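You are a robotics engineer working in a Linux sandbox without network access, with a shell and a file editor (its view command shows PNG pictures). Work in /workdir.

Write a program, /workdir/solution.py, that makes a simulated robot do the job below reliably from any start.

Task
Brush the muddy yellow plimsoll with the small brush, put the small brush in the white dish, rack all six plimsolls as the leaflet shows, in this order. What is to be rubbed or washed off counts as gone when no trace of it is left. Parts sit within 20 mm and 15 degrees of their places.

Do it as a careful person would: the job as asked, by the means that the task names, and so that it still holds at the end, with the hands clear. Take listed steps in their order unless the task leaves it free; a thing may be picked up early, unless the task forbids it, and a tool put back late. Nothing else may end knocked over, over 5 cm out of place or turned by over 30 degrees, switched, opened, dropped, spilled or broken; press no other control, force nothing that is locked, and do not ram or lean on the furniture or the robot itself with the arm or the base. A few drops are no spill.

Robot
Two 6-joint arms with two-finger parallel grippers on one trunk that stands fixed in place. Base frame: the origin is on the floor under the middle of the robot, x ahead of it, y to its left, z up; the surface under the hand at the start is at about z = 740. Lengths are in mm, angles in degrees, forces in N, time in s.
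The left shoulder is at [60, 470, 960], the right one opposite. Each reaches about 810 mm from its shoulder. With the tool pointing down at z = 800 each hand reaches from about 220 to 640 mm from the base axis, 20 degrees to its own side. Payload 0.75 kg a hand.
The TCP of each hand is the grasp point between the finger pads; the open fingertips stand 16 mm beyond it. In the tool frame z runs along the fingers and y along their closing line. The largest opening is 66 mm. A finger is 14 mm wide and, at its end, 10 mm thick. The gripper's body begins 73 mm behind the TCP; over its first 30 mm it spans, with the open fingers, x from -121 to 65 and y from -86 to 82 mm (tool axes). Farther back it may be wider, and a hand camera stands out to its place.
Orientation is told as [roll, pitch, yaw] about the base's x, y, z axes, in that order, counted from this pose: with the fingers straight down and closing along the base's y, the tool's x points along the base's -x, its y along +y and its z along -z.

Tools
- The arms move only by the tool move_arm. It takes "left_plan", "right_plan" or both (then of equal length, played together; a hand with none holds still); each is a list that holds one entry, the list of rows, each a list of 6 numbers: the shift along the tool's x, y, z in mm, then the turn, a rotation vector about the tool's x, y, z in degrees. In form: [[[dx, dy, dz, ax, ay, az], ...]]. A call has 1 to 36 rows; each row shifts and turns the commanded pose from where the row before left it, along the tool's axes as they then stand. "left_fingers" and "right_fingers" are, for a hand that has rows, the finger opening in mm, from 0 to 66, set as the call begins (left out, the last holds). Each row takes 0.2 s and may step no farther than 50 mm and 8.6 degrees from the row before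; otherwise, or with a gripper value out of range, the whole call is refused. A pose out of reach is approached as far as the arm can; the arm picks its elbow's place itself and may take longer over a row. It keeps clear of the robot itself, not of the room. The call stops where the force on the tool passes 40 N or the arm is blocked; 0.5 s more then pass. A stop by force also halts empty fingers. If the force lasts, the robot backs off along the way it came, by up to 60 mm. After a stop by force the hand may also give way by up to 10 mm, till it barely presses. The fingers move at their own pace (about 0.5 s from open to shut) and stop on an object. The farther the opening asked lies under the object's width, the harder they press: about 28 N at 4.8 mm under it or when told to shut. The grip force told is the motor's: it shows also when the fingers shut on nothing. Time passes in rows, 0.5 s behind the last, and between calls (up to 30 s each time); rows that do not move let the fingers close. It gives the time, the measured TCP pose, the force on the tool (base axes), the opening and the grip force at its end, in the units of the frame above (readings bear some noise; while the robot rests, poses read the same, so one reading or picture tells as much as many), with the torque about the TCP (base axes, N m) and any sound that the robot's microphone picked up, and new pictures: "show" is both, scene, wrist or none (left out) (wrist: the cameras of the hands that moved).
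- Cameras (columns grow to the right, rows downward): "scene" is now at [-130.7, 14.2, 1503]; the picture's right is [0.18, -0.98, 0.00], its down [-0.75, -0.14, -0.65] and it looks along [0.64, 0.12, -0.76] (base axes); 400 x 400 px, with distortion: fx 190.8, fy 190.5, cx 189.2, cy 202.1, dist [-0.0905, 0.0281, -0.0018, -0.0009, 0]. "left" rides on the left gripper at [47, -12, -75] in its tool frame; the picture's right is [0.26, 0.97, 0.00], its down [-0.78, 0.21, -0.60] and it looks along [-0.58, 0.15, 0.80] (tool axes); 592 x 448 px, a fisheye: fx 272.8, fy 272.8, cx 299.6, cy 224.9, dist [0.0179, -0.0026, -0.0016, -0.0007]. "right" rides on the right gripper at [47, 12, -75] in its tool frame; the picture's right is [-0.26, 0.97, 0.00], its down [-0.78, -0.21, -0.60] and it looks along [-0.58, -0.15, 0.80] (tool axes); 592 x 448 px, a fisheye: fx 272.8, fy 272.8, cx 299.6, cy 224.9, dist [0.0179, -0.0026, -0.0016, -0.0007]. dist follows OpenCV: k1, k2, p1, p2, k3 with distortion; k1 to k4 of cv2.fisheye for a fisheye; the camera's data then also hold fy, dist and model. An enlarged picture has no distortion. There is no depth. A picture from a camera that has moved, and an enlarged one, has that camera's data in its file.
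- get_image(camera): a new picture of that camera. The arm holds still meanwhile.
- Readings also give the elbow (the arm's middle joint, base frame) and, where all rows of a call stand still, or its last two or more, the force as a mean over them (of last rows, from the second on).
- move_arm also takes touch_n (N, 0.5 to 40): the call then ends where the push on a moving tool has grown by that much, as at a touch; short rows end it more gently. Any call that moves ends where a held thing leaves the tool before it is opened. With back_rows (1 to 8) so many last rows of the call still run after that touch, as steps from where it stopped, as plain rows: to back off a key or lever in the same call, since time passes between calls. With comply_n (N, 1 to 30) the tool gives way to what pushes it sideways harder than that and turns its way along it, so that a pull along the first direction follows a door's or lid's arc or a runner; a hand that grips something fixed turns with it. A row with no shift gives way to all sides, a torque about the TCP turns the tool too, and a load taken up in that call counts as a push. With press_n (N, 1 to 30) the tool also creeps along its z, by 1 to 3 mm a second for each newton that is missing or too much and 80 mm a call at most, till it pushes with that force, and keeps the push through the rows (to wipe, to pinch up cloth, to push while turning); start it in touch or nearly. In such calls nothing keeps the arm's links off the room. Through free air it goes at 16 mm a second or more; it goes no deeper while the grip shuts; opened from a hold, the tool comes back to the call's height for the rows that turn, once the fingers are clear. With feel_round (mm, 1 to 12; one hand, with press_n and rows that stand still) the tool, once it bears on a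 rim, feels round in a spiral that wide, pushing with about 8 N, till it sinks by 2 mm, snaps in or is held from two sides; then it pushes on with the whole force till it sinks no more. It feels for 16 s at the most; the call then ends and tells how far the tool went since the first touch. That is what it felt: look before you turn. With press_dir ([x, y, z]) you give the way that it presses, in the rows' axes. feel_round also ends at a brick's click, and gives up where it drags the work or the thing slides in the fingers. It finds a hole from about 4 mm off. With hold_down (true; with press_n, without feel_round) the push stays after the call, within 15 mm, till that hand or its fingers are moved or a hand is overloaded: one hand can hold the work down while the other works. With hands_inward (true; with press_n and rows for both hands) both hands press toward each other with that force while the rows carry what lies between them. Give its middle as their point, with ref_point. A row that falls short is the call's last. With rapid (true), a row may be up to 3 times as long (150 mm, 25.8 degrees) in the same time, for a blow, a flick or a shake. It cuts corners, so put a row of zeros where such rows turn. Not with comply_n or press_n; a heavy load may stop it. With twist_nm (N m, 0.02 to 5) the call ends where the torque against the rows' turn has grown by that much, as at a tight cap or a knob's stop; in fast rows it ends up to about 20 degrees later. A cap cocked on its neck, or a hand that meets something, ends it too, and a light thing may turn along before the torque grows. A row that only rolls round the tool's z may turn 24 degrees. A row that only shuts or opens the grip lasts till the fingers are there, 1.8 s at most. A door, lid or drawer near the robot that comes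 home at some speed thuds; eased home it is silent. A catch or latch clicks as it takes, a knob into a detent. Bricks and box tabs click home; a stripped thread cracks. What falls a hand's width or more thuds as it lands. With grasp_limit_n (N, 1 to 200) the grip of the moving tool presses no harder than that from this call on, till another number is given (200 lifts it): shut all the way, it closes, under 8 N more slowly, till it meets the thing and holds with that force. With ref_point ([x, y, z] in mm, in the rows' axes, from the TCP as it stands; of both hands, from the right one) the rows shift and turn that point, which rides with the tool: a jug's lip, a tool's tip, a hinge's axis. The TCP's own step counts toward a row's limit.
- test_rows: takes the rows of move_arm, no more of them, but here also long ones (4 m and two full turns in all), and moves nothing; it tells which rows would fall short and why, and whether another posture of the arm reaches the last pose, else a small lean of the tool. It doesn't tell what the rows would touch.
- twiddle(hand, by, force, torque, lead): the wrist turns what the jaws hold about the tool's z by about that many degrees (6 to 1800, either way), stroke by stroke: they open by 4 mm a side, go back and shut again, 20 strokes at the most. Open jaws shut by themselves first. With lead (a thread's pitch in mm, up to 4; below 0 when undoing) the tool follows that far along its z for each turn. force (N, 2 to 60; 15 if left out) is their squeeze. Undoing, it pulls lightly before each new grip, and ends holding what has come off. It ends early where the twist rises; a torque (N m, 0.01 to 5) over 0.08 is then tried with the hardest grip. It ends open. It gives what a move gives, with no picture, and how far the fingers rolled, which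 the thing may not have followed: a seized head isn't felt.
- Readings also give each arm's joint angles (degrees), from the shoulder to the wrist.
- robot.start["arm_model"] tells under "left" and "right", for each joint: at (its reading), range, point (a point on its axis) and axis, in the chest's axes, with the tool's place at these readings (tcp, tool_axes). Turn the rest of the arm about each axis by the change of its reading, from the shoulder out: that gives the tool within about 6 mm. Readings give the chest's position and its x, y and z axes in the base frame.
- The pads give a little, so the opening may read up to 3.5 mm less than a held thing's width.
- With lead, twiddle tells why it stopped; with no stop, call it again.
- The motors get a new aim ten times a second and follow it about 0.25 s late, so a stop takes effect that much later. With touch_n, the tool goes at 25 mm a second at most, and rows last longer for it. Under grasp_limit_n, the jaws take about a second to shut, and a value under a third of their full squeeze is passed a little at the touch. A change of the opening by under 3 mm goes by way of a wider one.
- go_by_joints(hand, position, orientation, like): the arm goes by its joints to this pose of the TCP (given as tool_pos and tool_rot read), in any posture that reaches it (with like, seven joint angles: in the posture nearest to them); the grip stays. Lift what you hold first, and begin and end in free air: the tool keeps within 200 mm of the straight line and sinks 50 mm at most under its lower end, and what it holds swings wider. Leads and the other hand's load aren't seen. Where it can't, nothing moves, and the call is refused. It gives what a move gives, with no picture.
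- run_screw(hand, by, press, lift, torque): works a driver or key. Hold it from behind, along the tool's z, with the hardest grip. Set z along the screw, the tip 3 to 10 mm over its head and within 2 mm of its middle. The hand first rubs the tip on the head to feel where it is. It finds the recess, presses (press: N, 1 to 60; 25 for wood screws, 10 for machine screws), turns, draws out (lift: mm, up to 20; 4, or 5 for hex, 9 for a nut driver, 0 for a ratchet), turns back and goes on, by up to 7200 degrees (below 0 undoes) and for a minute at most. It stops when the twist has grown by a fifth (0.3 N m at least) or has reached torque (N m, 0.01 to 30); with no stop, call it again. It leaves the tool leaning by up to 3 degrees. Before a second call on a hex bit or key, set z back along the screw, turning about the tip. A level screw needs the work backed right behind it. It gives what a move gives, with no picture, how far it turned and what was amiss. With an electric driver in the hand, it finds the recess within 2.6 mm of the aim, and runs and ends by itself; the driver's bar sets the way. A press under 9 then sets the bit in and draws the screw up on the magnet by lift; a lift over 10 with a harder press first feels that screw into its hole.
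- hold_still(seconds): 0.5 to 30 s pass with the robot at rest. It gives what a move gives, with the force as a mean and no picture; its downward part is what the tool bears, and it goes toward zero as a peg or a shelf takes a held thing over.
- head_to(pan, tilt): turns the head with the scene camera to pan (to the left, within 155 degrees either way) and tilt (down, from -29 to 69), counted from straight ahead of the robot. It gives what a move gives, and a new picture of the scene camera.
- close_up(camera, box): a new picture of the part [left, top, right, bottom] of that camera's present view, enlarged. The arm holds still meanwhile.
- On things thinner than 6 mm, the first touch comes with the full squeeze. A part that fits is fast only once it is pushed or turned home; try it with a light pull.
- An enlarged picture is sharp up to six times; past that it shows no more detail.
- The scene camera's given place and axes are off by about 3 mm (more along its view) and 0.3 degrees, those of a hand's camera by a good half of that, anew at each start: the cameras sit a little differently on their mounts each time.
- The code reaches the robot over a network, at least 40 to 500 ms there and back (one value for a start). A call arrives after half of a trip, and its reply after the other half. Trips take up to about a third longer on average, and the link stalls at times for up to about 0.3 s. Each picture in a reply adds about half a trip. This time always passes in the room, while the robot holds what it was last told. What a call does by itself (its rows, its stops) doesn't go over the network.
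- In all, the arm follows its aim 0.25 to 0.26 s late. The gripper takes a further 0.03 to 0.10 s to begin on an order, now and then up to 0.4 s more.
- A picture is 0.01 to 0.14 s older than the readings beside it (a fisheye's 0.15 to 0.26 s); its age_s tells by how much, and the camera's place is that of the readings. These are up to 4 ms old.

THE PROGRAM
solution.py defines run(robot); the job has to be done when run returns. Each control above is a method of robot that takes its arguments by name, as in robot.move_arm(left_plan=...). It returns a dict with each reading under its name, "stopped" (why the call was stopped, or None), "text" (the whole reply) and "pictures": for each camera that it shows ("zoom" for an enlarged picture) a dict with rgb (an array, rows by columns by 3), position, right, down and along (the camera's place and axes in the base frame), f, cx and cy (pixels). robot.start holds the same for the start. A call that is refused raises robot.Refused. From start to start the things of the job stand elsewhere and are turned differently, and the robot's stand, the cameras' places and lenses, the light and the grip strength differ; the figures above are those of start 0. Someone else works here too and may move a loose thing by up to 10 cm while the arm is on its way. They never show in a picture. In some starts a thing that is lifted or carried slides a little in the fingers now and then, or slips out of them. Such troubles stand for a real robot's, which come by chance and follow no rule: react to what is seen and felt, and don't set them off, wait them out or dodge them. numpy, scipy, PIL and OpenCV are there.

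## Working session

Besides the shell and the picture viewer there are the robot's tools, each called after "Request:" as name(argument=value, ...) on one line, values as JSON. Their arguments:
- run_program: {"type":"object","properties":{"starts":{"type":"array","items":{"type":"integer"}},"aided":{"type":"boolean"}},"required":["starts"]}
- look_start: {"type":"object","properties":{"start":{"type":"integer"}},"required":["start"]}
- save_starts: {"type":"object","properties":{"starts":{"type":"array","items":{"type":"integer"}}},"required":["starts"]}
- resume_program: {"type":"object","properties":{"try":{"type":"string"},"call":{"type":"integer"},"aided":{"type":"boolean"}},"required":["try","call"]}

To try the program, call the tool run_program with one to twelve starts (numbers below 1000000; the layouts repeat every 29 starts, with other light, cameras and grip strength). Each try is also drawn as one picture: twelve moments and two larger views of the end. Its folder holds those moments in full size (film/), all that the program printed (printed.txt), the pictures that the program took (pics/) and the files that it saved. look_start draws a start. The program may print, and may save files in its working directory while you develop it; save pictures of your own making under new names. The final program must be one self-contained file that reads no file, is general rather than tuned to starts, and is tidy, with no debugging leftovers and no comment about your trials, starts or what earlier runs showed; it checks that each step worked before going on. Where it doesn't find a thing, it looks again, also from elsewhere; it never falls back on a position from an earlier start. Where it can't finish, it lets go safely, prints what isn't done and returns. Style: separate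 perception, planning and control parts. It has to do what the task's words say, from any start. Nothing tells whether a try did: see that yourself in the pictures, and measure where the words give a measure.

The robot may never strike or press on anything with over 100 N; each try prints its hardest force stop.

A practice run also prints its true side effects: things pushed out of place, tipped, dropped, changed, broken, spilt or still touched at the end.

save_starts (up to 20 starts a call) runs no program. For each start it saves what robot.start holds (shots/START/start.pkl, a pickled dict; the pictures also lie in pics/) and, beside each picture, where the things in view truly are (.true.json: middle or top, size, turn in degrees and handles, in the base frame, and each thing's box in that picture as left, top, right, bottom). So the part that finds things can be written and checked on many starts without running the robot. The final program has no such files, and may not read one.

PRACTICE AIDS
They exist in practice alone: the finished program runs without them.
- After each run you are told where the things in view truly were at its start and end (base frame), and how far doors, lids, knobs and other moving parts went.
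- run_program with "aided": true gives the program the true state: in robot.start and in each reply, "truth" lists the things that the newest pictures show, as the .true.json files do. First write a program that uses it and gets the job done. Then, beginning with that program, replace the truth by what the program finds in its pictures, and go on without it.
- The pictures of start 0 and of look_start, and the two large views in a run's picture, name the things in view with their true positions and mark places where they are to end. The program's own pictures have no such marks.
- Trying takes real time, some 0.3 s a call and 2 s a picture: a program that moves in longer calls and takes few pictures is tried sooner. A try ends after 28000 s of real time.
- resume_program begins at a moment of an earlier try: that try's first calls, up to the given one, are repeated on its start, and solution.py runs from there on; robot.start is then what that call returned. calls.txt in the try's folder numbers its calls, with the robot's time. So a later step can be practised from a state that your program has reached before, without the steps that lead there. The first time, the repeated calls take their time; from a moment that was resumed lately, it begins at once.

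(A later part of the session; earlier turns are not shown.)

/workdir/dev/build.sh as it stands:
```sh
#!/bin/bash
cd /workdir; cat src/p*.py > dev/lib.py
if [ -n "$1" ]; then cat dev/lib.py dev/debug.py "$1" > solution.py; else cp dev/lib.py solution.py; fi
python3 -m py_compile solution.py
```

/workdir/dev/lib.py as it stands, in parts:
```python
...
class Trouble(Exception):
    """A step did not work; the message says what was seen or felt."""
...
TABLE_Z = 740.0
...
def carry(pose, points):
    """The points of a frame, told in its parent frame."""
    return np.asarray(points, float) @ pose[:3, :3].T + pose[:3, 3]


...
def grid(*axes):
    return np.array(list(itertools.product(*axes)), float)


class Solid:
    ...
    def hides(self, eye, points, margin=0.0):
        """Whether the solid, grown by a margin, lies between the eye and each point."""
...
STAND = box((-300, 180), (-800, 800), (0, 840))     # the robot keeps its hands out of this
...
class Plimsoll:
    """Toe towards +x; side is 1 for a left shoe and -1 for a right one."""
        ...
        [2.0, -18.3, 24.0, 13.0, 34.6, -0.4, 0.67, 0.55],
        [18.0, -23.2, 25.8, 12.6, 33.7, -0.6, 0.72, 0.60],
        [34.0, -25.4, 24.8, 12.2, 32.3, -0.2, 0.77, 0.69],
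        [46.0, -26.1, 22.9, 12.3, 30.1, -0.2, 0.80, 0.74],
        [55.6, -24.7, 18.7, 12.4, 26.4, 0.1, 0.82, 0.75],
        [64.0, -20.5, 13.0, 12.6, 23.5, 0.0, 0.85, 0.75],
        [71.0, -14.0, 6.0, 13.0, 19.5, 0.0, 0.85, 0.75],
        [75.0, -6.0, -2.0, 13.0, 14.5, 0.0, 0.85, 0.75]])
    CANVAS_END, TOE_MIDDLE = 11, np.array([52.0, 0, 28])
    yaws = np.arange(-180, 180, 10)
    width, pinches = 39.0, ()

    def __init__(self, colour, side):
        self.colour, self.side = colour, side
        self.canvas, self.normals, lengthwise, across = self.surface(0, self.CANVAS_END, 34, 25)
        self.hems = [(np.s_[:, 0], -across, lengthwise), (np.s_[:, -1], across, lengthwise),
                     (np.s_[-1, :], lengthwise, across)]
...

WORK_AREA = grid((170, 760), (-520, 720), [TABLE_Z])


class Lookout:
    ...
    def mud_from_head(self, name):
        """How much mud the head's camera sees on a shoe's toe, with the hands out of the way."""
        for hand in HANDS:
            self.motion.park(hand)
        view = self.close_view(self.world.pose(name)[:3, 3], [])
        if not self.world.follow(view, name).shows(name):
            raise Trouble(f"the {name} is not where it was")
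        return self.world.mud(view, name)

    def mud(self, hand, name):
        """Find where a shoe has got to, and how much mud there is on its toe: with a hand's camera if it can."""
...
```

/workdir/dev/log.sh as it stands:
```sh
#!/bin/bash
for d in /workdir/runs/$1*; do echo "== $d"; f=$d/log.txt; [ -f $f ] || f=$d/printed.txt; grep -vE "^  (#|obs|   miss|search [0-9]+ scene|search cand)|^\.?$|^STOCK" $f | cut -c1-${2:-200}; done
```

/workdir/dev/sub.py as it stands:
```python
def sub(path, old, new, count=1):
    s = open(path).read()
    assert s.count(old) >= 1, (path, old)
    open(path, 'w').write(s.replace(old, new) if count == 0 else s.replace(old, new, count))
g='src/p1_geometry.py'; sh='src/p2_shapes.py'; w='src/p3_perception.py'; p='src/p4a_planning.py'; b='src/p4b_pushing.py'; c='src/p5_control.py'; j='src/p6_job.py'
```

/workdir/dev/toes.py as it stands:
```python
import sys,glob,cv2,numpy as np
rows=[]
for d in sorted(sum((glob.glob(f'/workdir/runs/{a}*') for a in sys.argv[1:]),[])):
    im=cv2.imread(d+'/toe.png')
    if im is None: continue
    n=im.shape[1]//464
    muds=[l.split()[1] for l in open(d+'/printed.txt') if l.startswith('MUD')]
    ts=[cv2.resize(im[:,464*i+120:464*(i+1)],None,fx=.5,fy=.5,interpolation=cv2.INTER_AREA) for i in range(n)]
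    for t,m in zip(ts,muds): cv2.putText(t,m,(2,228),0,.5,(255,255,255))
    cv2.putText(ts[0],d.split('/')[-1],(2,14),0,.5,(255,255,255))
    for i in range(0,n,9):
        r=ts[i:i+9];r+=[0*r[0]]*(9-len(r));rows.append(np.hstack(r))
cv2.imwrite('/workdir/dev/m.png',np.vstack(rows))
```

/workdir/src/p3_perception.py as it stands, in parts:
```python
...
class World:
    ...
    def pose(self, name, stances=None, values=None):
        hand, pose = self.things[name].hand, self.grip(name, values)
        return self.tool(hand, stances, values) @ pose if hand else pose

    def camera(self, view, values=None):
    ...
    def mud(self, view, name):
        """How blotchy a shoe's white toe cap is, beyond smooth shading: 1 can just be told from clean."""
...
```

```bash
cd /workdir; sed -i "s#printed.txt#log.txt#" dev/toes.py; python3 dev/toes.py 038; ./dev/log.sh 038_start95 170 | grep -vE "^(  search)" | tail -62
```

```text
MUD 2.76 lyp scene at (420,2,0 y-165 t0)
MUD 0.15 ryp scene at (412,117,0 y178 t0)
PUSH None
NEAR obs16 lbp least 0.62 False (400,-140,-0 y170 t0) [1.1s]
trouble: not where it was: the left blue plimsoll
FALLEN 13 lbp ('(380,-77,-1 y163 t0)', array([0., 1.])) [20.8s]
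PUSH right open 52 [ 508.6 -108.   770.7] -> [ 508.7 -135.   770.7] axis [ 0. -0. -1.] from (551,-138,-0 y9 t0) expect (552,-161,-0 y11 t0) prospect 98 [3s]
NEAR obs29 lbp least 0.82 False (376,-78,64 y165 t0) [0.9s]
NEAR obs31 lbp least 0.84 False (400,-354,31 y180 t0) [1.2s]
PLACED lbp [ 0.5  3.  -0.4 -0.3 -0.2 -0.4]
PUSH right PINCH 52.6 [ 495.6 -146.8  764.9] -> [ 446.2 -154.3  764.8] axis [ 0.7 -0.  -0.7] from (551,-138,-0 y9 t0) expect (502,-146,-0 y9 t0) prospect 7 [2s]
PUSHED to (500,-149,-0 y-169 t0)
STOP None [3s]
LEG brush from (500,-149,-0 y-169 t0) right cost 3.7 final True to (363,11,29 y-75 t11) grasp x 30 axis [-0.3  0.  -0.9] [0s]
MUD 2.94 lyp right at (420,1,0 y-165 t0)
SCRUB right depth 3.5 bearing 90 contact 24.0 hold 30
NEAR obs41 lyp least 0.87 False (421,2,0 y-166 t0) [1.0s]
MUD 2.29 lyp right at (421,2,0 y-166 t0)
SCRUB right depth 3.5 bearing 90 contact 24.0 hold 29
MUD 1.24 lyp right at (421,3,1 y-166 t0)
SCRUB right depth 3.5 bearing 90 contact 24.0 hold 28
MUD 0.24 lyp right at (422,4,1 y-167 t0)
SCRUB right depth 3.5 bearing 90 contact 24.0 hold 28
NEAR obs50 lyp least 0.87 False (424,6,1 y-169 t0) [1.1s]
MUD 0.18 lyp right at (424,6,1 y-169 t0)
LEG brush from (330,13,108 y-78 t12) right cost 0.2 final True to (621,-380,4 y162 t0) grasp x 30 axis [-0.5 -0.  -0.9] [0s]
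PLACED brush [ 0.6 -0.2 -2.6  0.1  0.1 -0.2]
LEG rrp from (398,257,-0 y165 t0) left cost 0.3 final True to (580,177,63 y0 t0) grasp x -38 axis [-0.  0. -1.] [0s]
trouble: the left arm stopped: stopped in row 9 (left hand): the held thing left the tool; the commanded pose is now the measured one
the right red plimsoll has slipped out of the left hand
FALLEN 15 rrp ('(399,260,-0 y167 t0)', array([0., 1.])) [24.2s]
LEG rrp from (399,260,-0 y167 t0) left cost 0.6 final True to (580,177,63 y0 t0) grasp x -38 axis [ 0.  0. -1.] [0s]
PLACED rrp [-0.9 -0.1 -1.5  0.2 -0.1  0.1]
LEG lrp from (384,-265,0 y15 t0) right cost 5.4 final False to (375,-100,0 y-45 t0) grasp x -25 axis [ 0.  0. -1.] [3s]
PLACED lrp [-0.4  1.1  0.3 -0.1 -0.3 -0.1]
LEG lrp from (376,-99,0 y-45 t0) left cost 1.9 final True to (580,250,63 y0 t0) grasp x -38 axis [ 0.2  0.  -1. ] [0s]
PLACED lrp [-0.1  0.3 -1.6  0.1  0.1 -0.4]
LEG lyp from (425,7,1 y-169 t0) right cost 4.7 final False to (375,0,0 y-135 t0) grasp x -25 axis [-0.3  0.  -0.9] [2s]
trouble: the right arm stopped: stopped in row 1 (right hand): the held thing left the tool; the commanded pose is now the measured one
the left yellow plimsoll has slipped out of the right hand
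FALLEN 16 lyp ('(427,5,2 y-172 t1)', array([0., 1.])) [22.3s]
LEG lyp from (427,5,2 y-172 t1) left cost 4.7 final False to (375,0,0 y-135 t0) grasp x -25 axis [-0.2  0.  -1. ] [3s]
trouble: the left hand is held up 16 mm short of its aim
LEG lyp from (427,5,2 y-172 t1) left cost 4.8 final False to (375,0,0 y-135 t0) grasp x -25 axis [-0.2  0.  -1. ] [3s]
PLACED lyp [ 0.4 -2.1  0.1  0.   0.   0.1]
LEG lyp from (373,1,0 y-135 t0) left cost 1.0 final True to (581,84,63 y0 t0) grasp x -38 axis [ 0.3  0.  -0.9] [0s]
NEAR obs115 lyp least 0.69 True (581,87,127 y-0 t1) [1.2s]
NEAR obs117 lyp least 0.87 False (579,85,91 y0 t1) [1.2s]
PLACED lyp [-1.6 -0.6 -1.6 -0.   0.2 -1.2]
LEG ryp from (412,117,0 y178 t0) left cost 6.4 final False to (350,0,0 y-112 t0) grasp x -25 axis [-0.2  0.  -1. ] [2s]
PLACED ryp [-1.2 -2.2  0.4 -0.  -0.1 -0.1]
LEG ryp from (348,2,0 y-113 t0) left cost 3.2 final True to (581,12,63 y0 t0) grasp x -50 axis [ 0.5  0.  -0.9] [0s]
PLACED ryp [-4.   3.1 -2.2  0.1  0.2 -0.3]
LEG lbp from (400,-355,-1 y179 t0) right cost 1.9 final True to (581,-80,63 y0 t0) grasp x -38 axis [ 0.3  0.  -0.9] [0s]
PLACED lbp [-0.6 -1.3 -3.1  0.   0.1  0.3]
LEG rbp from (425,429,-0 y-5 t0) left cost 4.8 final False to (350,-0,-0 y90 t0) grasp x -25 axis [ 0.  0. -1.] [2s]
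PLACED rbp [ 3.6 -0.4 -0.7  0.1 -0.2  0.7]
LEG rbp from (350,4,-1 y91 t0) right cost 1.7 final True to (581,-153,63 y0 t0) grasp x -38 axis [ 0.2  0.  -1. ] [0s]
NEAR obs146 rbp least 0.86 False (583,-154,128 y0 t2) [0.8s]
PLACED rbp [ 2.3  0.4 -2.2  0.1  0.1  1.5]
The job is done.
CPU 569.0443193120001
```

View /workdir/dev/m.png

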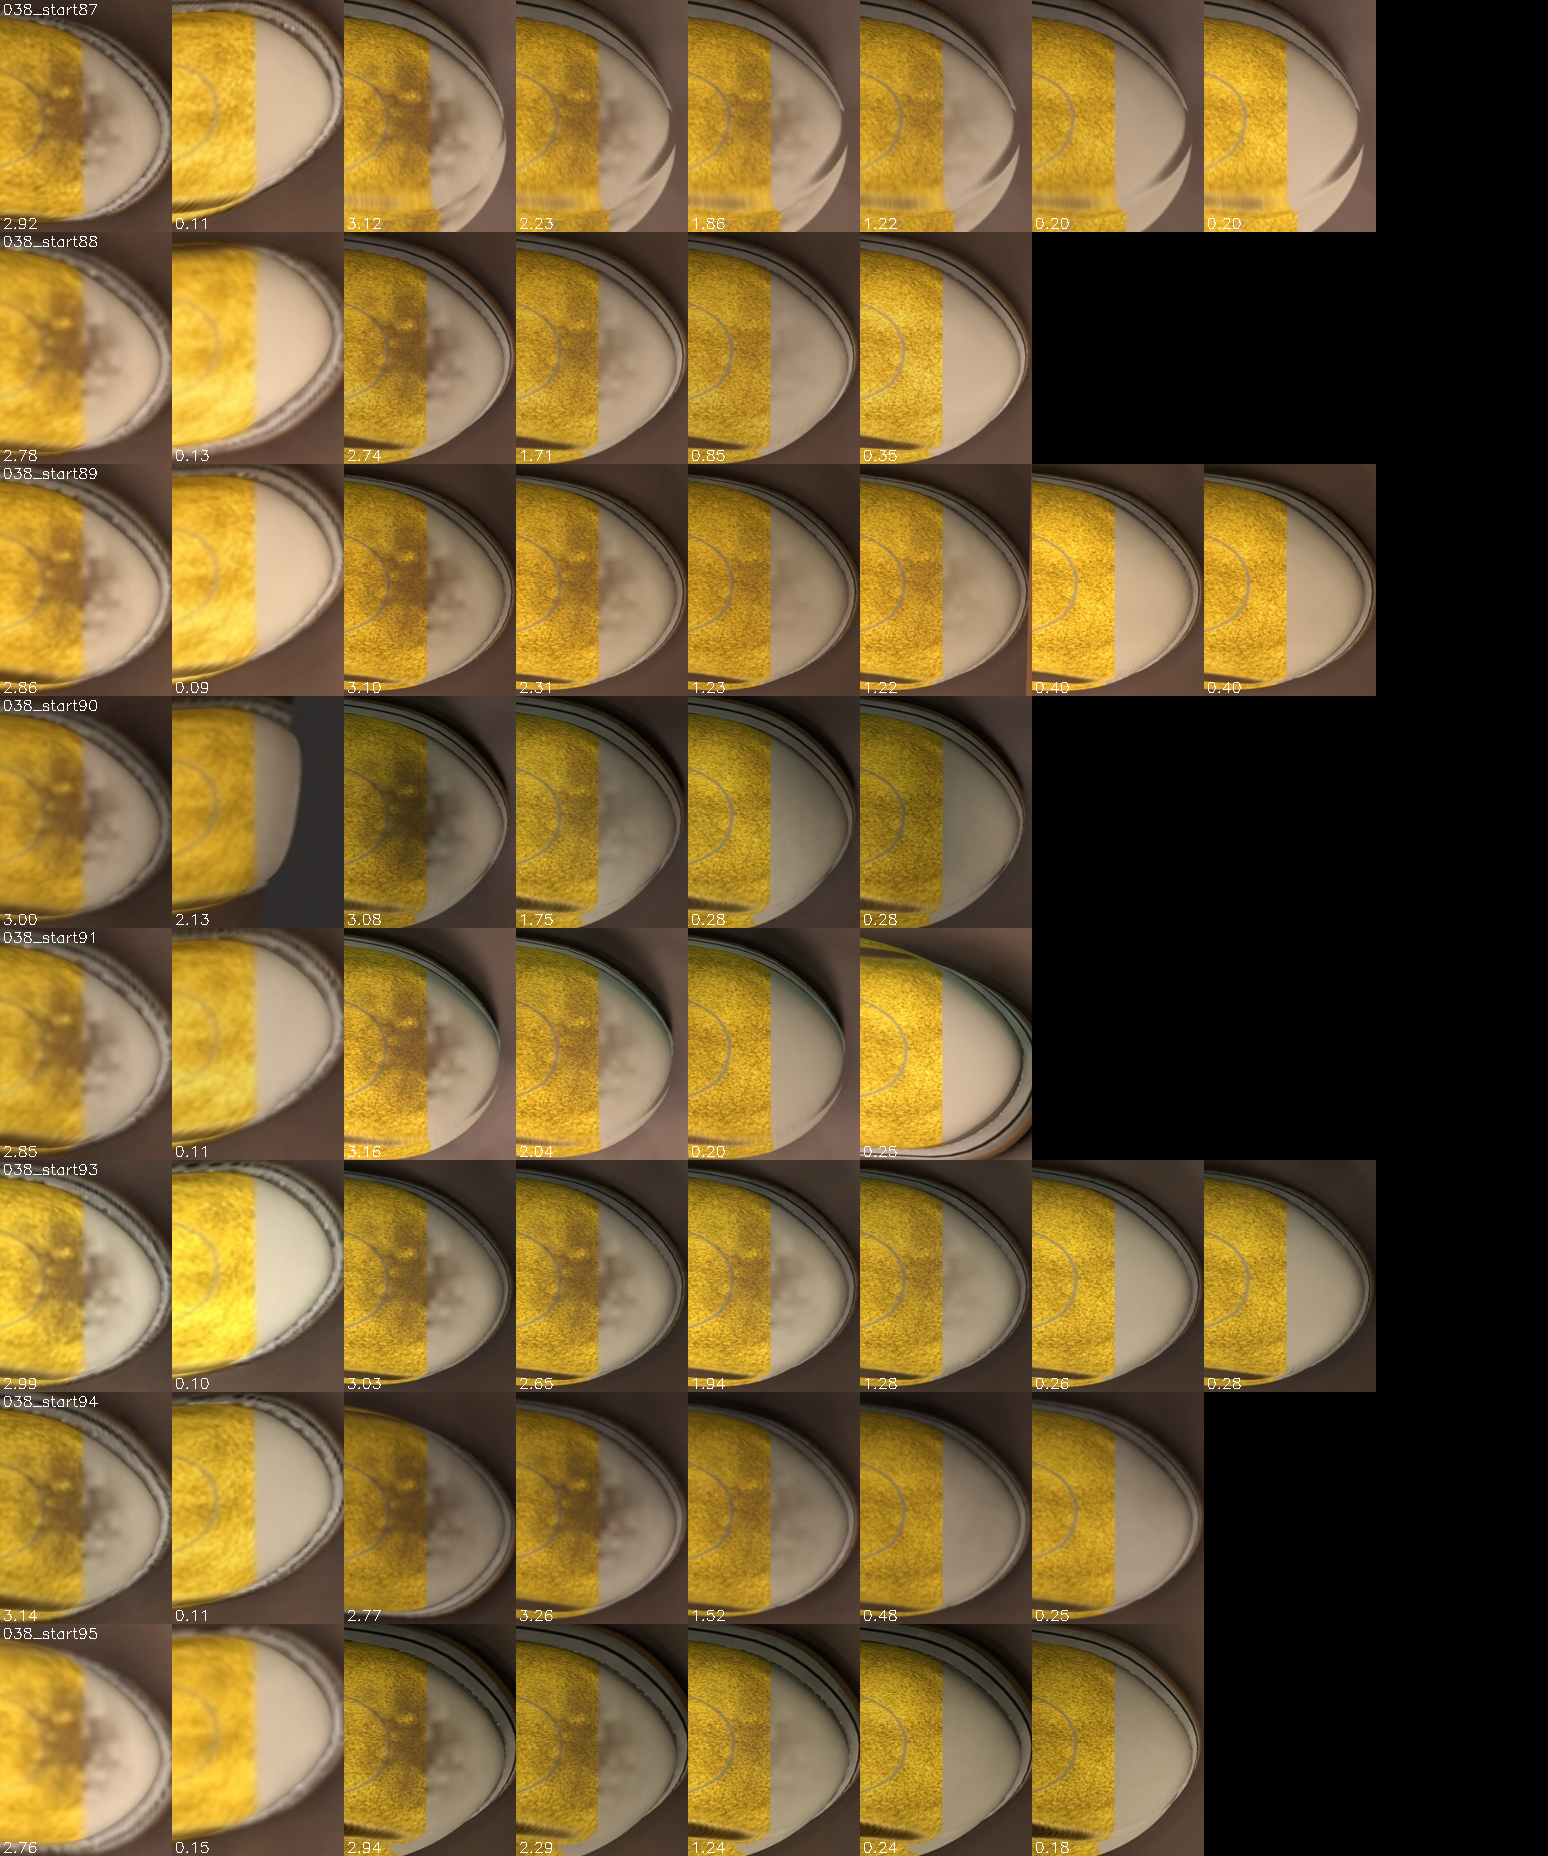

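```bash
cd /workdir; grep -n -B22 -A3 "can't reach that far" runs/038_start88/log.txt | cut -c1-190; echo ------; grep -n -B32 -A2 "right arm stopped" runs/038_start95/log.txt | cut -c1-190 | grep -v miss; echo -----; grep -n -B16 -A6 "held up 16" runs/038_start95/log.txt | cut -c1-190
```

```text
345-  obs 68 right leaflet:2/17 lrp:86/87 lbp:45/46
346-PLACED lrp [ 0.6  0.5 -0.1 -0.1 -0.3 -0.3]
347-LEG lrp from (350,-76,-0 y-113 t0) left cost 1.9 final True to (530,403,64 y0 t0) grasp x -38 axis [ 0.2  0.  -1. ] [0s]
348-  #171 t544 right rows 24 pos [257.9, -564.8, 1082.1] F [6.3, -2.4, 3.1] w 55.1 g 0.1 
349-     miss [ 0.7 -0.1  3.6] q [-29. -29. 113.   4.  92. -29.] run [ -83.6  -67.    37.5    1.7   29.6 -195.7] lag [-0.09 -0.76  0.09  0.18  0.03  0.24]
350-  #172 t551 left rows 29 pos [370.5, -42.6, 840.9] F [-7.6, 11.1, 1.2] w 55.0 g 0.1 
351-     miss [ 0.8 -0.9  3.1] q [ 56.  55.  44.   9.  75. 121.] run [ 90.3  80.4 -66.9   8.9 -19.4 155.8] lag [ 0.13 -0.07 -1.6  -0.03  0.45  0.39]
352-  #173 t552 left rows 1 pos [370.5, -42.7, 840.9] F [-6.5, 10.9, 1.0] w 55.0 g 0.0 
353-  obs 69 left rack:85/110 lrp:94/95 lyp:53/58 ryp:54/66 lbp:55/63
354-  #174 t556 left rows 8 pos [367.4, -40.0, 801.9] F [0.8, -1.7, 2.9] w 55.0 g 0.0 
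355-     miss [-0.7  0.9 -0.9] q [ 56.  57.  47.   9.  70. 121.] run [ 0.2  2.3  2.9 -0.2 -4.5  0. ] lag [ 0.09 -0.14 -0.69 -0.11  0.42  0.11]
356-  #175 t557 left rows 1 pos [367.3, -39.9, 801.5] F [1.4, -0.9, 3.0] w 55.0 g 0.0 
357-  obs 70 left rack:41/51 lrp:72/77 lyp:52/55 ryp:35/39 lbp:52/57
358-  #176 t561 left rows 7 pos [366.0, -37.9, 760.7] F [-7.5, 11.1, 2.2] w 55.0 g 0.1 
359-     miss [-2.3  3.  -4. ] q [ 56.  61.  48.   9.  67. 121.] run [-0.   3.5 -0.   0.3 -4.1 -1.1] lag [ 0.04 -0.78 -0.03  0.21 -0.82 -0.51]
360-  #177 t563 left rows 6 pos [367.7, -42.2, 762.4] F [11.0, -17.0, -4.5] w 55.0 g 0.1 
361-     miss [-0.6 -1.3 -2.3] q [ 56.  61.  48.   9.  66. 120.] run [-0.  -0.5  0.4  0.1 -1.1 -0.2] lag [-0.04 -2.46 -0.11  0.07 -0.1  -0.06]
362-  #178 t565 left rows 4 pos [367.6, -41.6, 763.2] F [0.6, 0.0, -0.8] w 40.7 g 32.7 
363-  #179 t568 left rows 10 pos [368.2, -42.7, 831.0] F [-0.4, -0.4, -5.4] w 40.7 g 32.5 
364-     miss [ 0.8 -1.  -2.2] q [ 56.  56.  44.   9.  75. 122.] run [ 0.  -5.6 -2.6 -0.5  8.1  1.4] lag [-0.02 -2.95 -0.02 -0.   -0.39  0.05]
365-  #180 t569 left rows 1 pos [368.4, -42.9, 831.8] F [0.4, -0.6, -5.4] w 40.7 g 32.6 
366-  obs 71 left rack:63/76 lrp:49/51 lyp:47/48 ryp:47/50 lbp:25/27 grip [-1.4 -0.5 -0.4  0.5  0.2  0.5]
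367:trouble: the left hand can't reach that far
368-  #181 t576 left rows 19 pos [314.1, 399.0, 884.5] F [7.9, 0.2, -2.5] w 40.7 g 32.4 
369-     miss [ 3.6 -0.4  3.1] q [  8.  -5. 133.  12.  55.  67.] run [-48.2 -61.2  89.9   3.6 -19.7 -53.8] lag [-0.26 -1.33  0.23  0.21 -0.35 -0.06]
370-  obs 72 scene dish:94/94 brush:98/100 grip [-1.4 -0.5 -0.4  0.5  0.2  0.5]
------
442-  #209 t728 left rows 1 pos [543.6, 254.7, 858.2] F [1.1, -0.5, 2.9] w 40.8 g 22.1 
443-  obs 83 left rack:35/35 lrp:47/52 rrp:50/57 grip [-1.3  0.  -0.1 -0.2  0.   0.3]
444-  #210 t732 left rows 6 pos [543.9, 253.3, 836.5] F [0.3, -0.6, 2.3] w 40.8 g 22.6 
446-  #211 t734 left rows 6 pos [543.4, 252.3, 827.2] F [-1.8, 1.1, 1.8] w 40.8 g 22.2 
448-  #212 t735 left rows 4 pos [543.7, 252.0, 827.0] F [0.3, 0.2, 2.8] w 52.7 g 0.1 
449-  #213 t738 left rows 11 pos [541.5, 252.0, 897.0] F [1.6, -1.2, -4.4] w 52.7 g 0.1 
451-  #214 t740 left rows 1 pos [541.7, 251.9, 897.5] F [2.0, -1.3, -5.1] w 52.7 g 0.0 
452-  obs 84 left rack:82/84 lrp:82/86 ryp:18/18 rrp:56/61
453-PLACED lrp [-0.1  0.3 -1.6  0.1  0.1 -0.4]
454-LEG lyp from (425,7,1 y-169 t0) right cost 4.7 final False to (375,0,0 y-135 t0) grasp x -25 axis [-0.3  0.  -0.9] [2s]
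455-  #215 t749 left rows 29 pos [250.1, 603.6, 1087.1] F [4.9, 2.6, 2.5] w 52.7 g 0.0 
457-  #216 t756 right rows 30 pos [455.5, -1.7, 831.9] F [-7.5, -11.0, 1.0] w 54.5 g 0.1 
459-  #217 t757 right rows 1 pos [455.6, -1.6, 831.9] F [-7.4, -10.5, 0.5] w 54.5 g 0.0 
460-  obs 85 right rack:62/77 lyp:97/97 ryp:31/31
461-  #218 t761 right rows 7 pos [461.0, -8.2, 798.7] F [-0.3, 0.9, 2.2] w 54.5 g 0.0 
463-  #219 t763 right rows 5 pos [457.9, -3.4, 796.9] F [-10.1, -13.7, 2.3] w 54.5 g 0.1 
465-  #220 t764 right rows 1 pos [458.0, -3.2, 797.0] F [-9.3, -12.0, 1.9] w 54.5 g 0.0 
466-  obs 86 right rack:45/58 lyp:89/93 ryp:31/31
467-  #221 t767 right rows 7 pos [457.8, -4.3, 762.2] F [1.1, 1.6, 3.0] w 54.5 g 0.1 
469-  #222 t769 right rows 4 pos [457.7, -4.1, 761.9] F [-2.2, -3.0, 5.1] w 41.2 g 22.4 
470-  #223 t772 right rows 11 pos [454.7, -2.8, 826.3] F [0.4, 0.5, -6.2] w 40.9 g 0.3 
472-  #224 t774 right rows 1 pos [454.8, -2.7, 828.8] F [-6.0, -8.6, -1.6] w 0.0 g 16.5 stopped in row 1 (right hand): the held thing left the tool; the commanded pose is now the measured on
473:trouble: the right arm stopped: stopped in row 1 (right hand): the held thing left the tool; the commanded pose is now the measured one
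474-the left yellow plimsoll has slipped out of the right hand
475-  #226 t782 right rows 30 pos [254.6, -553.1, 1083.4] F [5.6, -1.8, 3.0] w 65.7 g 0.1 
-----
497-  search cand [0. 1.] 0.67 (427,5,2 y-172 t1) [249 313] 0.80 True level
498-  search cand [0. 1.] 0.25 (419,118,-9 y178 t10) [62 89] 0.70 False free
499-  search cand [0. 1.] 0.71 (413,116,-1 y-179 t1) [ 78 121] 0.64 False level
500-  search cand [0. 1.] 0.67 (427,5,2 y-172 t1) [249 313] 0.80 True free
501-  search cand [0. 1.] 0.67 (427,5,2 y-172 t1) [249 313] 0.80 True level
502-  search cand [0. 1.] 0.28 (419,118,-9 y179 t9) [60 81] 0.74 False free
503-  search cand [0. 1.] 0.71 (413,116,-1 y-179 t1) [ 78 120] 0.65 False level
504-FALLEN 16 lyp ('(427,5,2 y-172 t1)', array([0., 1.])) [22.3s]
505-STOCK rack(581,48,-0 y0 t0) leaflet(730,105,0 y-5 t0) dish(620,-380,-0 y-18 t0) lrp(581,250,61 y-0 t0) ryp(412,117,0 y178 t0) rbp(425,429,-0 y-5 t0) lbp(400,-355,-1 y180 t0) brush(619,-3
506-LEG lyp from (427,5,2 y-172 t1) left cost 4.7 final False to (375,0,0 y-135 t0) grasp x -25 axis [-0.2  0.  -1. ] [3s]
507-  #238 t841 left rows 19 pos [448.0, 7.0, 840.9] F [-2.3, 2.6, 1.9] w 54.4 g 0.0 
508-     miss [-3.5 -0.  -0.3] q [ 53.  57.  39. -10.  78.  62.] run [  8.   21.1 -22.4  -9.9  -3.8 114.9] lag [-0.24  0.51 -2.74 -0.28  0.76  0.04]
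509-  #239 t842 left rows 1 pos [448.0, 7.0, 840.8] F [-1.7, 3.4, 2.2] w 54.4 g 0.1 
510-  obs 97 left rack:52/63 ryp:58/65 lyp:60/79
511-  #240 t846 left rows 8 pos [443.4, 12.0, 796.3] F [-5.8, 7.5, 2.2] w 54.4 g 0.0 
512-     miss [ -7.6   5.7 -12.3] q [ 53.  60.  42. -10.  74.  62.] run [-0.2  2.7  1.  -0.2 -3.7 -0.3] lag [-0.5   0.04 -1.88 -0.39  0.51 -0.04]
513:trouble: the left hand is held up 16 mm short of its aim
514-  #241 t849 left rows 11 pos [443.3, 11.8, 867.8] F [1.4, -1.5, -4.3] w 54.4 g 0.0 
515-     miss [-0.1 -0.5  1.5] q [53. 56. 36. -9. 83. 61.] run [-0.  -3.7 -6.2  0.3  9.8 -1.7] lag [-0.48 -1.92 -1.62  0.02  0.15 -0.02]
516-  #242 t855 left rows 28 pos [253.6, 607.5, 1088.8] F [4.4, 3.1, 2.3] w 65.8 g 0.0 
517-     miss [2.5 3.7 3. ] q [-35. -24. 108.  -1.  94. -35.] run [-87.8 -80.4  72.6   8.8  11.  -95.6] lag [-0.25 -1.39  0.38  0.56  0.14  0.21]
518-  obs 98 scene rack:20/20 dish:94/94 lbp:66/71 brush:82/100
519-  obs 99 scene rack:85/90 lrp:92/94 ryp:72/72 rbp:32/32 rrp:96/100
```

```bash
cd /workdir; cat > /tmp/e.py <<'EOF'
exec(open('dev/sub.py').read())
sub(c, '''            raise Trouble(f"the {name} is not where it was")
        return self.world.mud(view, name)
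''', '''            raise Trouble(f"the {name} is not where it was")
        tip = carry(self.world.pose(name), [Plimsoll.TOE_TIP])
        return UNSURE if STAND.hides(self.world.camera(view)[:3, 3], tip, 3)[0] else self.world.mud(view, name)
''')
sub(c, '''WORK_AREA = grid((170, 760), (-520, 720), [TABLE_Z])
''', '''WORK_AREA = grid((170, 760), (-520, 720), [TABLE_Z])
UNSURE = 1.5    # the mud on a toe that can't be seen: more than on a clean one, less than on a muddy one
''')
sub(sh, "CANVAS_END, TOE_MIDDLE = 11, np.array([52.0, 0, 28])", "CANVAS_END, TOE_MIDDLE, TOE_TIP = 11, np.array([52.0, 0, 28]), np.array([67.0, 0, 22])")
EOF
python3 /tmp/e.py; ./dev/build.sh dev/e0.py
```

```text
(no output)
```

Request:
run_program(starts=[96,97,98,99,100,102,103,104,105,106,107,108], aided=true)

```text
start 96: the program ran to its end; ended at 727 s after 239 calls; force stops 0; side effects: none; picture: runs/039_start96/film.png
truly, at the start (base frame, mm): small brush middle [601.0, -115.0, 756.0], turned 6.0 degrees; muddy yellow plimsoll middle [369.0, 118.0, 763.0], turned 175.0 degrees; dish top [546.0, -262.0, 744.0], turned -56.0 degrees; left red plimsoll middle [335.0, -105.0, 763.0], turned 6.0 degrees; right red plimsoll middle [338.0, 369.0, 763.0], turned -172.0 degrees; right yellow plimsoll middle [359.0, 255.0, 763.0], turned -156.0 degrees; left blue plimsoll middle [329.0, 4.0, 763.0], turned 168.0 degrees; right blue plimsoll middle [346.0, 560.0, 763.0], turned -40.0 degrees; white dish middle [546.0, -262.0, 748.0], turned -56.0 degrees
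truly, at the end (base frame, mm): small brush middle [544.0, -261.0, 760.0], turned 34.0 degrees; muddy yellow plimsoll middle [536.0, 237.0, 825.0], turned 0.0 degrees; dish top [546.0, -262.0, 744.0], turned -56.0 degrees; left red plimsoll middle [534.0, 402.0, 825.0], turned 0.0 degrees; right red plimsoll middle [535.0, 330.0, 825.0], turned 0.0 degrees; right yellow plimsoll middle [533.0, 163.0, 825.0], turned -1.0 degrees; left blue plimsoll middle [534.0, 71.0, 825.0], turned -1.0 degrees; right blue plimsoll middle [533.0, -3.0, 825.0], turned -2.0 degrees
The job is done.

start 97: the program ran to its end; ended at 674 s after 236 calls; force stops 0; side effects: none; picture: runs/039_start97/film.png
truly, at the start (base frame, mm): small brush middle [613.0, -133.0, 756.0], turned -24.0 degrees; muddy yellow plimsoll middle [369.0, 136.0, 763.0], turned -170.0 degrees; dish top [453.0, -239.0, 744.0], turned -62.0 degrees; left red plimsoll middle [328.0, -97.0, 763.0], turned 10.0 degrees; right red plimsoll middle [374.0, 386.0, 763.0], turned -157.0 degrees; right yellow plimsoll middle [352.0, 258.0, 763.0], turned -168.0 degrees; left blue plimsoll middle [338.0, 2.0, 763.0], turned 168.0 degrees; right blue plimsoll middle [453.0, 551.0, 763.0], turned -27.0 degrees; white dish middle [453.0, -239.0, 748.0], turned -62.0 degrees
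truly, at the end (base frame, mm): small brush middle [452.0, -239.0, 760.0], turned 27.0 degrees; muddy yellow plimsoll middle [536.0, 237.0, 825.0], turned 0.0 degrees; dish top [453.0, -239.0, 744.0], turned -62.0 degrees; left red plimsoll middle [534.0, 403.0, 825.0], turned 1.0 degrees; right red plimsoll middle [533.0, 328.0, 825.0], turned -1.0 degrees; right yellow plimsoll middle [534.0, 164.0, 825.0], turned 0.0 degrees; left blue plimsoll middle [535.0, 72.0, 825.0], turned 0.0 degrees; right blue plimsoll middle [534.0, 0.0, 825.0], turned 0.0 degrees
The job is done.

start 98: the program ran to its end; ended at 828 s after 283 calls; force stops 0; side effects: none; picture: runs/039_start98/film.png
truly, at the start (base frame, mm): small brush middle [571.0, -155.0, 756.0], turned -11.0 degrees; muddy yellow plimsoll middle [310.0, 79.0, 763.0], turned -179.0 degrees; dish top [496.0, -288.0, 744.0], turned -114.0 degrees; left red plimsoll middle [297.0, -205.0, 763.0], turned 3.0 degrees; right red plimsoll middle [285.0, 355.0, 763.0], turned -167.0 degrees; right yellow plimsoll middle [313.0, 198.0, 763.0], turned -161.0 degrees; left blue plimsoll middle [293.0, -37.0, 763.0], turned 179.0 degrees; right blue plimsoll middle [406.0, 461.0, 763.0], turned -15.0 degrees; white dish middle [496.0, -288.0, 748.0], turned -114.0 degrees
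truly, at the end (base frame, mm): small brush middle [496.0, -288.0, 760.0], turned -25.0 degrees; muddy yellow plimsoll middle [486.0, 187.0, 825.0], turned 0.0 degrees; dish top [496.0, -288.0, 744.0], turned -114.0 degrees; left red plimsoll middle [483.0, 351.0, 825.0], turned -1.0 degrees; right red plimsoll middle [486.0, 279.0, 825.0], turned 0.0 degrees; right yellow plimsoll middle [482.0, 114.0, 825.0], turned 0.0 degrees; left blue plimsoll middle [484.0, 23.0, 825.0], turned 1.0 degrees; right blue plimsoll middle [485.0, -52.0, 825.0], turned 1.0 degrees
The job is done.

start 99: the program ran to its end; ended at 834 s after 294 calls; force stops 0; side effects: none; picture: runs/039_start99/film.png
truly, at the start (base frame, mm): small brush middle [550.0, -250.0, 756.0], turned -32.0 degrees; muddy yellow plimsoll middle [304.0, 24.0, 763.0], turned 179.0 degrees; dish top [535.0, -414.0, 744.0], turned -114.0 degrees; left red plimsoll middle [297.0, -265.0, 763.0], turned 1.0 degrees; right red plimsoll middle [300.0, 219.0, 763.0], turned -169.0 degrees; right yellow plimsoll middle [321.0, 119.0, 763.0], turned -169.0 degrees; left blue plimsoll middle [294.0, -85.0, 763.0], turned -169.0 degrees; right blue plimsoll middle [326.0, 424.0, 763.0], turned -24.0 degrees; white dish middle [535.0, -414.0, 748.0], turned -114.0 degrees; plimsoll leaflet middle [726.0, 122.0, 873.0], turned -85.0 degrees
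truly, at the end (base frame, mm): small brush middle [534.0, -412.0, 760.0], turned -24.0 degrees; muddy yellow plimsoll middle [484.0, 87.0, 825.0], turned 0.0 degrees; dish top [535.0, -414.0, 744.0], turned -114.0 degrees; left red plimsoll middle [483.0, 254.0, 825.0], turned 0.0 degrees; right red plimsoll middle [485.0, 179.0, 825.0], turned 0.0 degrees; right yellow plimsoll middle [484.0, 14.0, 825.0], turned 1.0 degrees; left blue plimsoll middle [484.0, -78.0, 825.0], turned 0.0 degrees; right blue plimsoll middle [482.0, -151.0, 825.0], turned 0.0 degrees
The job is done.

start 100: the program ran to its end; ended at 719 s after 259 calls; force stops 0; side effects: none; picture: runs/039_start100/film.png
truly, at the start (base frame, mm): small brush middle [518.0, -106.0, 756.0], turned -15.0 degrees; muddy yellow plimsoll middle [380.0, 138.0, 763.0], turned -169.0 degrees; dish top [405.0, -246.0, 744.0], turned -114.0 degrees; left red plimsoll middle [353.0, -99.0, 763.0], turned -6.0 degrees; right red plimsoll middle [361.0, 397.0, 763.0], turned 173.0 degrees; right yellow plimsoll middle [358.0, 261.0, 763.0], turned -160.0 degrees; left blue plimsoll middle [376.0, 38.0, 763.0], turned -172.0 degrees; right blue plimsoll middle [477.0, 563.0, 763.0], turned 3.0 degrees; white dish middle [405.0, -246.0, 748.0], turned -114.0 degrees
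truly, at the end (base frame, mm): small brush middle [403.0, -247.0, 760.0], turned -25.0 degrees; muddy yellow plimsoll middle [536.0, 238.0, 825.0], turned -1.0 degrees; dish top [405.0, -246.0, 744.0], turned -114.0 degrees; left red plimsoll middle [532.0, 402.0, 825.0], turned 1.0 degrees; right red plimsoll middle [536.0, 331.0, 825.0], turned 0.0 degrees; right yellow plimsoll middle [533.0, 166.0, 825.0], turned 0.0 degrees; left blue plimsoll middle [533.0, 73.0, 825.0], turned 1.0 degrees; right blue plimsoll middle [535.0, -1.0, 825.0], turned 1.0 degrees
The job is done.

start 102: the program ran to its end; ended at 927 s after 282 calls; force stops 0; side effects: none; picture: runs/039_start102/film.png
truly, at the start (base frame, mm): small brush middle [597.0, -163.0, 756.0], turned 3.0 degrees; muddy yellow plimsoll middle [326.0, 132.0, 763.0], turned 179.0 degrees; dish top [534.0, -265.0, 744.0], turned -98.0 degrees; left red plimsoll middle [287.0, -185.0, 763.0], turned 8.0 degrees; right red plimsoll middle [301.0, 358.0, 763.0], turned -165.0 degrees; right yellow plimsoll middle [297.0, 236.0, 763.0], turned -180.0 degrees; left blue plimsoll middle [293.0, -93.0, 763.0], turned 172.0 degrees; right blue plimsoll middle [411.0, 530.0, 763.0], turned -6.0 degrees; white dish middle [534.0, -265.0, 748.0], turned -98.0 degrees; plimsoll leaflet middle [686.0, 126.0, 873.0], turned -79.0 degrees
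truly, at the end (base frame, mm): small brush middle [538.0, -262.0, 760.0], turned -8.0 degrees; muddy yellow plimsoll middle [485.0, 183.0, 825.0], turned -1.0 degrees; dish top [534.0, -265.0, 744.0], turned -98.0 degrees; left red plimsoll middle [482.0, 349.0, 825.0], turned 0.0 degrees; right red plimsoll middle [485.0, 279.0, 825.0], turned 0.0 degrees; right yellow plimsoll middle [483.0, 113.0, 825.0], turned 0.0 degrees; left blue plimsoll middle [483.0, 21.0, 825.0], turned 0.0 degrees; right blue plimsoll middle [482.0, -54.0, 825.0], turned 0.0 degrees
The job is done.

start 103: the program ran to its end; ended at 812 s after 263 calls; force stops 0; side effects: none; picture: runs/039_start103/film.png
truly, at the start (base frame, mm): small brush middle [563.0, -96.0, 756.0], turned 10.0 degrees; muddy yellow plimsoll middle [376.0, 164.0, 763.0], turned 179.0 degrees; dish top [544.0, -246.0, 744.0], turned -125.0 degrees; left red plimsoll middle [339.0, -105.0, 763.0], turned -3.0 degrees; right red plimsoll middle [378.0, 424.0, 763.0], turned 180.0 degrees; right yellow plimsoll middle [339.0, 268.0, 763.0], turned -151.0 degrees; left blue plimsoll middle [333.0, 36.0, 763.0], turned 156.0 degrees; right blue plimsoll middle [452.0, 575.0, 763.0], turned 21.0 degrees; white dish middle [544.0, -246.0, 748.0], turned -125.0 degrees
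truly, at the end (base frame, mm): small brush middle [543.0, -245.0, 760.0], turned -36.0 degrees; muddy yellow plimsoll middle [535.0, 237.0, 825.0], turned 0.0 degrees; dish top [544.0, -246.0, 744.0], turned -125.0 degrees; left red plimsoll middle [534.0, 403.0, 825.0], turned 0.0 degrees; right red plimsoll middle [533.0, 332.0, 825.0], turned 0.0 degrees; right yellow plimsoll middle [534.0, 165.0, 825.0], turned 0.0 degrees; left blue plimsoll middle [533.0, 71.0, 825.0], turned 0.0 degrees; right blue plimsoll middle [533.0, -3.0, 825.0], turned 0.0 degrees
The job is done.

start 104: the program ran to its end; ended at 841 s after 302 calls; force stops 0; side effects: none; picture: runs/039_start104/film.png
truly, at the start (base frame, mm): small brush middle [597.0, -100.0, 756.0], turned 13.0 degrees; muddy yellow plimsoll middle [379.0, 151.0, 763.0], turned -173.0 degrees; dish top [573.0, -258.0, 744.0], turned -72.0 degrees; left red plimsoll middle [346.0, -134.0, 763.0], turned 7.0 degrees; right red plimsoll middle [327.0, 408.0, 763.0], turned -178.0 degrees; right yellow plimsoll middle [335.0, 267.0, 763.0], turned -160.0 degrees; left blue plimsoll middle [354.0, -8.0, 763.0], turned -164.0 degrees; right blue plimsoll middle [388.0, 495.0, 763.0], turned 2.0 degrees; white dish middle [573.0, -258.0, 748.0], turned -72.0 degrees
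truly, at the end (base frame, mm): small brush middle [572.0, -259.0, 760.0], turned 18.0 degrees; muddy yellow plimsoll middle [533.0, 237.0, 825.0], turned 0.0 degrees; dish top [573.0, -258.0, 744.0], turned -72.0 degrees; left red plimsoll middle [533.0, 402.0, 825.0], turned 1.0 degrees; right red plimsoll middle [535.0, 329.0, 825.0], turned 0.0 degrees; right yellow plimsoll middle [534.0, 163.0, 825.0], turned 0.0 degrees; left blue plimsoll middle [533.0, 72.0, 825.0], turned 0.0 degrees; right blue plimsoll middle [534.0, 2.0, 825.0], turned 0.0 degrees
The job is done.

start 105: the program ran to its end; ended at 892 s after 280 calls; force stops 0; side effects: none; picture: runs/039_start105/film.png
truly, at the start (base frame, mm): small brush middle [489.0, -101.0, 756.0], turned -17.0 degrees; muddy yellow plimsoll middle [383.0, 143.0, 763.0], turned 151.0 degrees; dish top [578.0, -228.0, 744.0], turned -108.0 degrees; left red plimsoll middle [334.0, -98.0, 763.0], turned 23.0 degrees; right red plimsoll middle [340.0, 363.0, 763.0], turned -171.0 degrees; right yellow plimsoll middle [354.0, 269.0, 763.0], turned -170.0 degrees; left blue plimsoll middle [356.0, 9.0, 763.0], turned 179.0 degrees; right blue plimsoll middle [369.0, 472.0, 763.0], turned 12.0 degrees; plimsoll leaflet middle [752.0, 175.0, 873.0], turned -107.0 degrees
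truly, at the end (base frame, mm): small brush middle [578.0, -225.0, 760.0], turned 161.0 degrees; muddy yellow plimsoll middle [533.0, 237.0, 825.0], turned 0.0 degrees; dish top [578.0, -228.0, 744.0], turned -108.0 degrees; left red plimsoll middle [532.0, 401.0, 825.0], turned 0.0 degrees; right red plimsoll middle [535.0, 330.0, 825.0], turned 0.0 degrees; right yellow plimsoll middle [534.0, 164.0, 825.0], turned -1.0 degrees; left blue plimsoll middle [533.0, 71.0, 825.0], turned 0.0 degrees; right blue plimsoll middle [530.0, 2.0, 825.0], turned 1.0 degrees
The job is done.

start 106: the program ran to its end; ended at 888 s after 306 calls; force stops 0; side effects: none; picture: runs/039_start106/film.png
truly, at the start (base frame, mm): small brush middle [566.0, -162.0, 756.0], turned -13.0 degrees; muddy yellow plimsoll middle [314.0, 109.0, 763.0], turned 173.0 degrees; dish top [412.0, -303.0, 744.0], turned -119.0 degrees; left red plimsoll middle [322.0, -155.0, 763.0], turned -14.0 degrees; right red plimsoll middle [290.0, 321.0, 763.0], turned 178.0 degrees; right yellow plimsoll middle [283.0, 197.0, 763.0], turned -177.0 degrees; left blue plimsoll middle [301.0, -9.0, 763.0], turned -165.0 degrees; right blue plimsoll middle [303.0, 506.0, 763.0], turned 28.0 degrees; white dish middle [412.0, -303.0, 748.0], turned -119.0 degrees; plimsoll leaflet middle [716.0, 116.0, 873.0], turned -97.0 degrees
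truly, at the end (base frame, mm): small brush middle [412.0, -303.0, 760.0], turned 151.0 degrees; muddy yellow plimsoll middle [487.0, 188.0, 825.0], turned -1.0 degrees; dish top [412.0, -303.0, 744.0], turned -119.0 degrees; left red plimsoll middle [481.0, 352.0, 825.0], turned 0.0 degrees; right red plimsoll middle [486.0, 279.0, 825.0], turned 1.0 degrees; right yellow plimsoll middle [484.0, 115.0, 825.0], turned 1.0 degrees; left blue plimsoll middle [483.0, 22.0, 825.0], turned 1.0 degrees; right blue plimsoll middle [482.0, -51.0, 825.0], turned 0.0 degrees
The job is done.

start 107: the simulator could not run this start; take another

start 108: the program ran to its end; ended at 718 s after 248 calls; force stops 0; side effects: none; picture: runs/039_start108/film.png
truly, at the start (base frame, mm): small brush middle [577.0, -160.0, 756.0], turned -12.0 degrees; muddy yellow plimsoll middle [355.0, 162.0, 763.0], turned 180.0 degrees; dish top [528.0, -261.0, 744.0], turned -84.0 degrees; left red plimsoll middle [337.0, -122.0, 763.0], turned -10.0 degrees; right red plimsoll middle [354.0, 367.0, 763.0], turned 178.0 degrees; right yellow plimsoll middle [380.0, 267.0, 763.0], turned -163.0 degrees; left blue plimsoll middle [342.0, 54.0, 763.0], turned -160.0 degrees; right blue plimsoll middle [413.0, 528.0, 763.0], turned -15.0 degrees; white dish middle [528.0, -261.0, 748.0], turned -84.0 degrees
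truly, at the end (base frame, mm): small brush middle [528.0, -263.0, 760.0], turned -174.0 degrees; muddy yellow plimsoll middle [533.0, 237.0, 825.0], turned 0.0 degrees; dish top [528.0, -261.0, 744.0], turned -84.0 degrees; left red plimsoll middle [532.0, 403.0, 825.0], turned 0.0 degrees; right red plimsoll middle [535.0, 330.0, 825.0], turned 0.0 degrees; right yellow plimsoll middle [535.0, 164.0, 825.0], turned 0.0 degrees; left blue plimsoll middle [534.0, 71.0, 825.0], turned 0.0 degrees; right blue plimsoll middle [535.0, -3.0, 825.0], turned -1.0 degrees
The job is done.
```

```bash
cd /workdir; cat > dev/tr.sh <<'EOF'
#!/bin/bash
# troubles, pushes and mud per run
for d in /workdir/runs/$1*; do f=$d/log.txt; [ -f $f ] || continue; echo "== $(basename $d) pushes $(grep -c '^PUSHED' $f) mud $(grep '^MUD' $f | cut -d' ' -f2 | tr '\n' ' ') depth $(grep '^SCRUB' $f | cut -d' ' -f4 | tr '\n' ' ')"; grep -E "^(trouble|FALLEN|HANDOVER|Not done|STOP \()" $f | sed 's/; the commanded.*//; s/stopped in row.*: the held/held/' | cut -c1-130; done
EOF
chmod +x dev/tr.sh; dev/tr.sh 039
```

```text
== 039_start100 pushes 1 mud 2.95 0.14 2.72 1.64 1.17 1.16 0.40 0.43  depth 3.5 3.5 3.5 5.0 5.0 
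trouble: the left hand can't reach that far
== 039_start102 pushes 0 mud 2.89 0.20 2.81 2.93 1.82 0.28 0.27  depth 3.5 5.0 5.0 5.0 
STOP (275,50,0 y-112 t0) [28s]
== 039_start103 pushes 1 mud 3.07 0.17 3.14 2.71 1.69 0.15 0.17  depth 3.5 3.5 3.5 3.5 
trouble: not where it was: the left blue plimsoll
FALLEN 13 lbp ('(358,118,-1 y138 t0)', array([0., 1.])) [23.1s]
== 039_start104 pushes 1 mud 3.14 0.18 3.10 2.24 1.57 0.17 0.20  depth 3.5 3.5 3.5 3.5 
trouble: the left red plimsoll lies otherwise than was thought
trouble: not where it was: the right yellow plimsoll
FALLEN 14 ryp ('(512,169,63 y-8 t0)', array([0., 1.])) [27.6s]
== 039_start105 pushes 1 mud 2.94 0.11 3.01 2.38 1.69 1.20 0.50 0.56  depth 3.5 3.5 3.5 3.5 3.5 
STOP (350,100,0 y-180 t0) [4s]
== 039_start106 pushes 2 mud 3.26 3.21 2.12 1.72 1.41 1.38 0.38 0.52  depth 3.5 3.5 3.5 3.5 5.0 5.0 
STOP (325,125,0 y-135 t0) [10s]
== 039_start107 pushes 1 mud 3.00 0.11 3.29 3.26 2.21 0.21 0.22  depth 3.5 5.0 5.0 5.0 
STOP (325,-50,-0 y-22 t0) [12s]
trouble: the right arm stopped: held thing left the tool
FALLEN 14 lrp ('(322,-146,0 y-28 t0)', array([0., 1.])) [17.9s]
trouble: the left hand can't reach that far
trouble: the left arm stopped: held thing left the tool
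FALLEN 15 lrp ('(368,170,-0 y43 t0)', array([0., 1.])) [27.7s]
trouble: the left arm stopped: held thing left the tool
FALLEN 16 lrp ('(364,169,-1 y42 t0)', array([0., 1.])) [21.2s]
trouble: the left arm stopped: held thing left the tool
FALLEN 17 rbp ('(358,546,-1 y26 t0)', array([0., 1.])) [13.5s]
== 039_start108 pushes 0 mud 3.02 0.11 2.96 1.65 0.47 0.41  depth 3.5 3.5 3.5 
== 039_start96 pushes 0 mud 2.89 0.12 2.94 1.56 0.25 0.26  depth 3.5 3.5 3.5 
trouble: not where it was: the left blue plimsoll
FALLEN 13 lbp ('(318,-63,-1 y-170 t0)', array([0., 1.])) [21.8s]
== 039_start97 pushes 1 mud 2.96 0.17 2.87 1.79 0.95 0.32  depth 3.5 3.5 3.5 
== 039_start98 pushes 1 mud 2.93 0.17 3.05 1.91 1.62 0.15 0.15  depth 3.5 3.5 5.0 5.0 
STOP (300,100,0 y-135 t0) [8s]
trouble: not where it was: the right blue plimsoll
FALLEN 12 rbp ('(284,-80,-0 y-128 t1)', array([0., 1.])) [25.1s]
== 039_start99 pushes 0 mud 2.87 0.11 2.82 2.93 2.43 2.17 1.89 0.19 0.45  depth 3.5 5.0 5.0 6.5 8.0 8.0 
STOP (325,25,0 y-135 t0) [22s]
```

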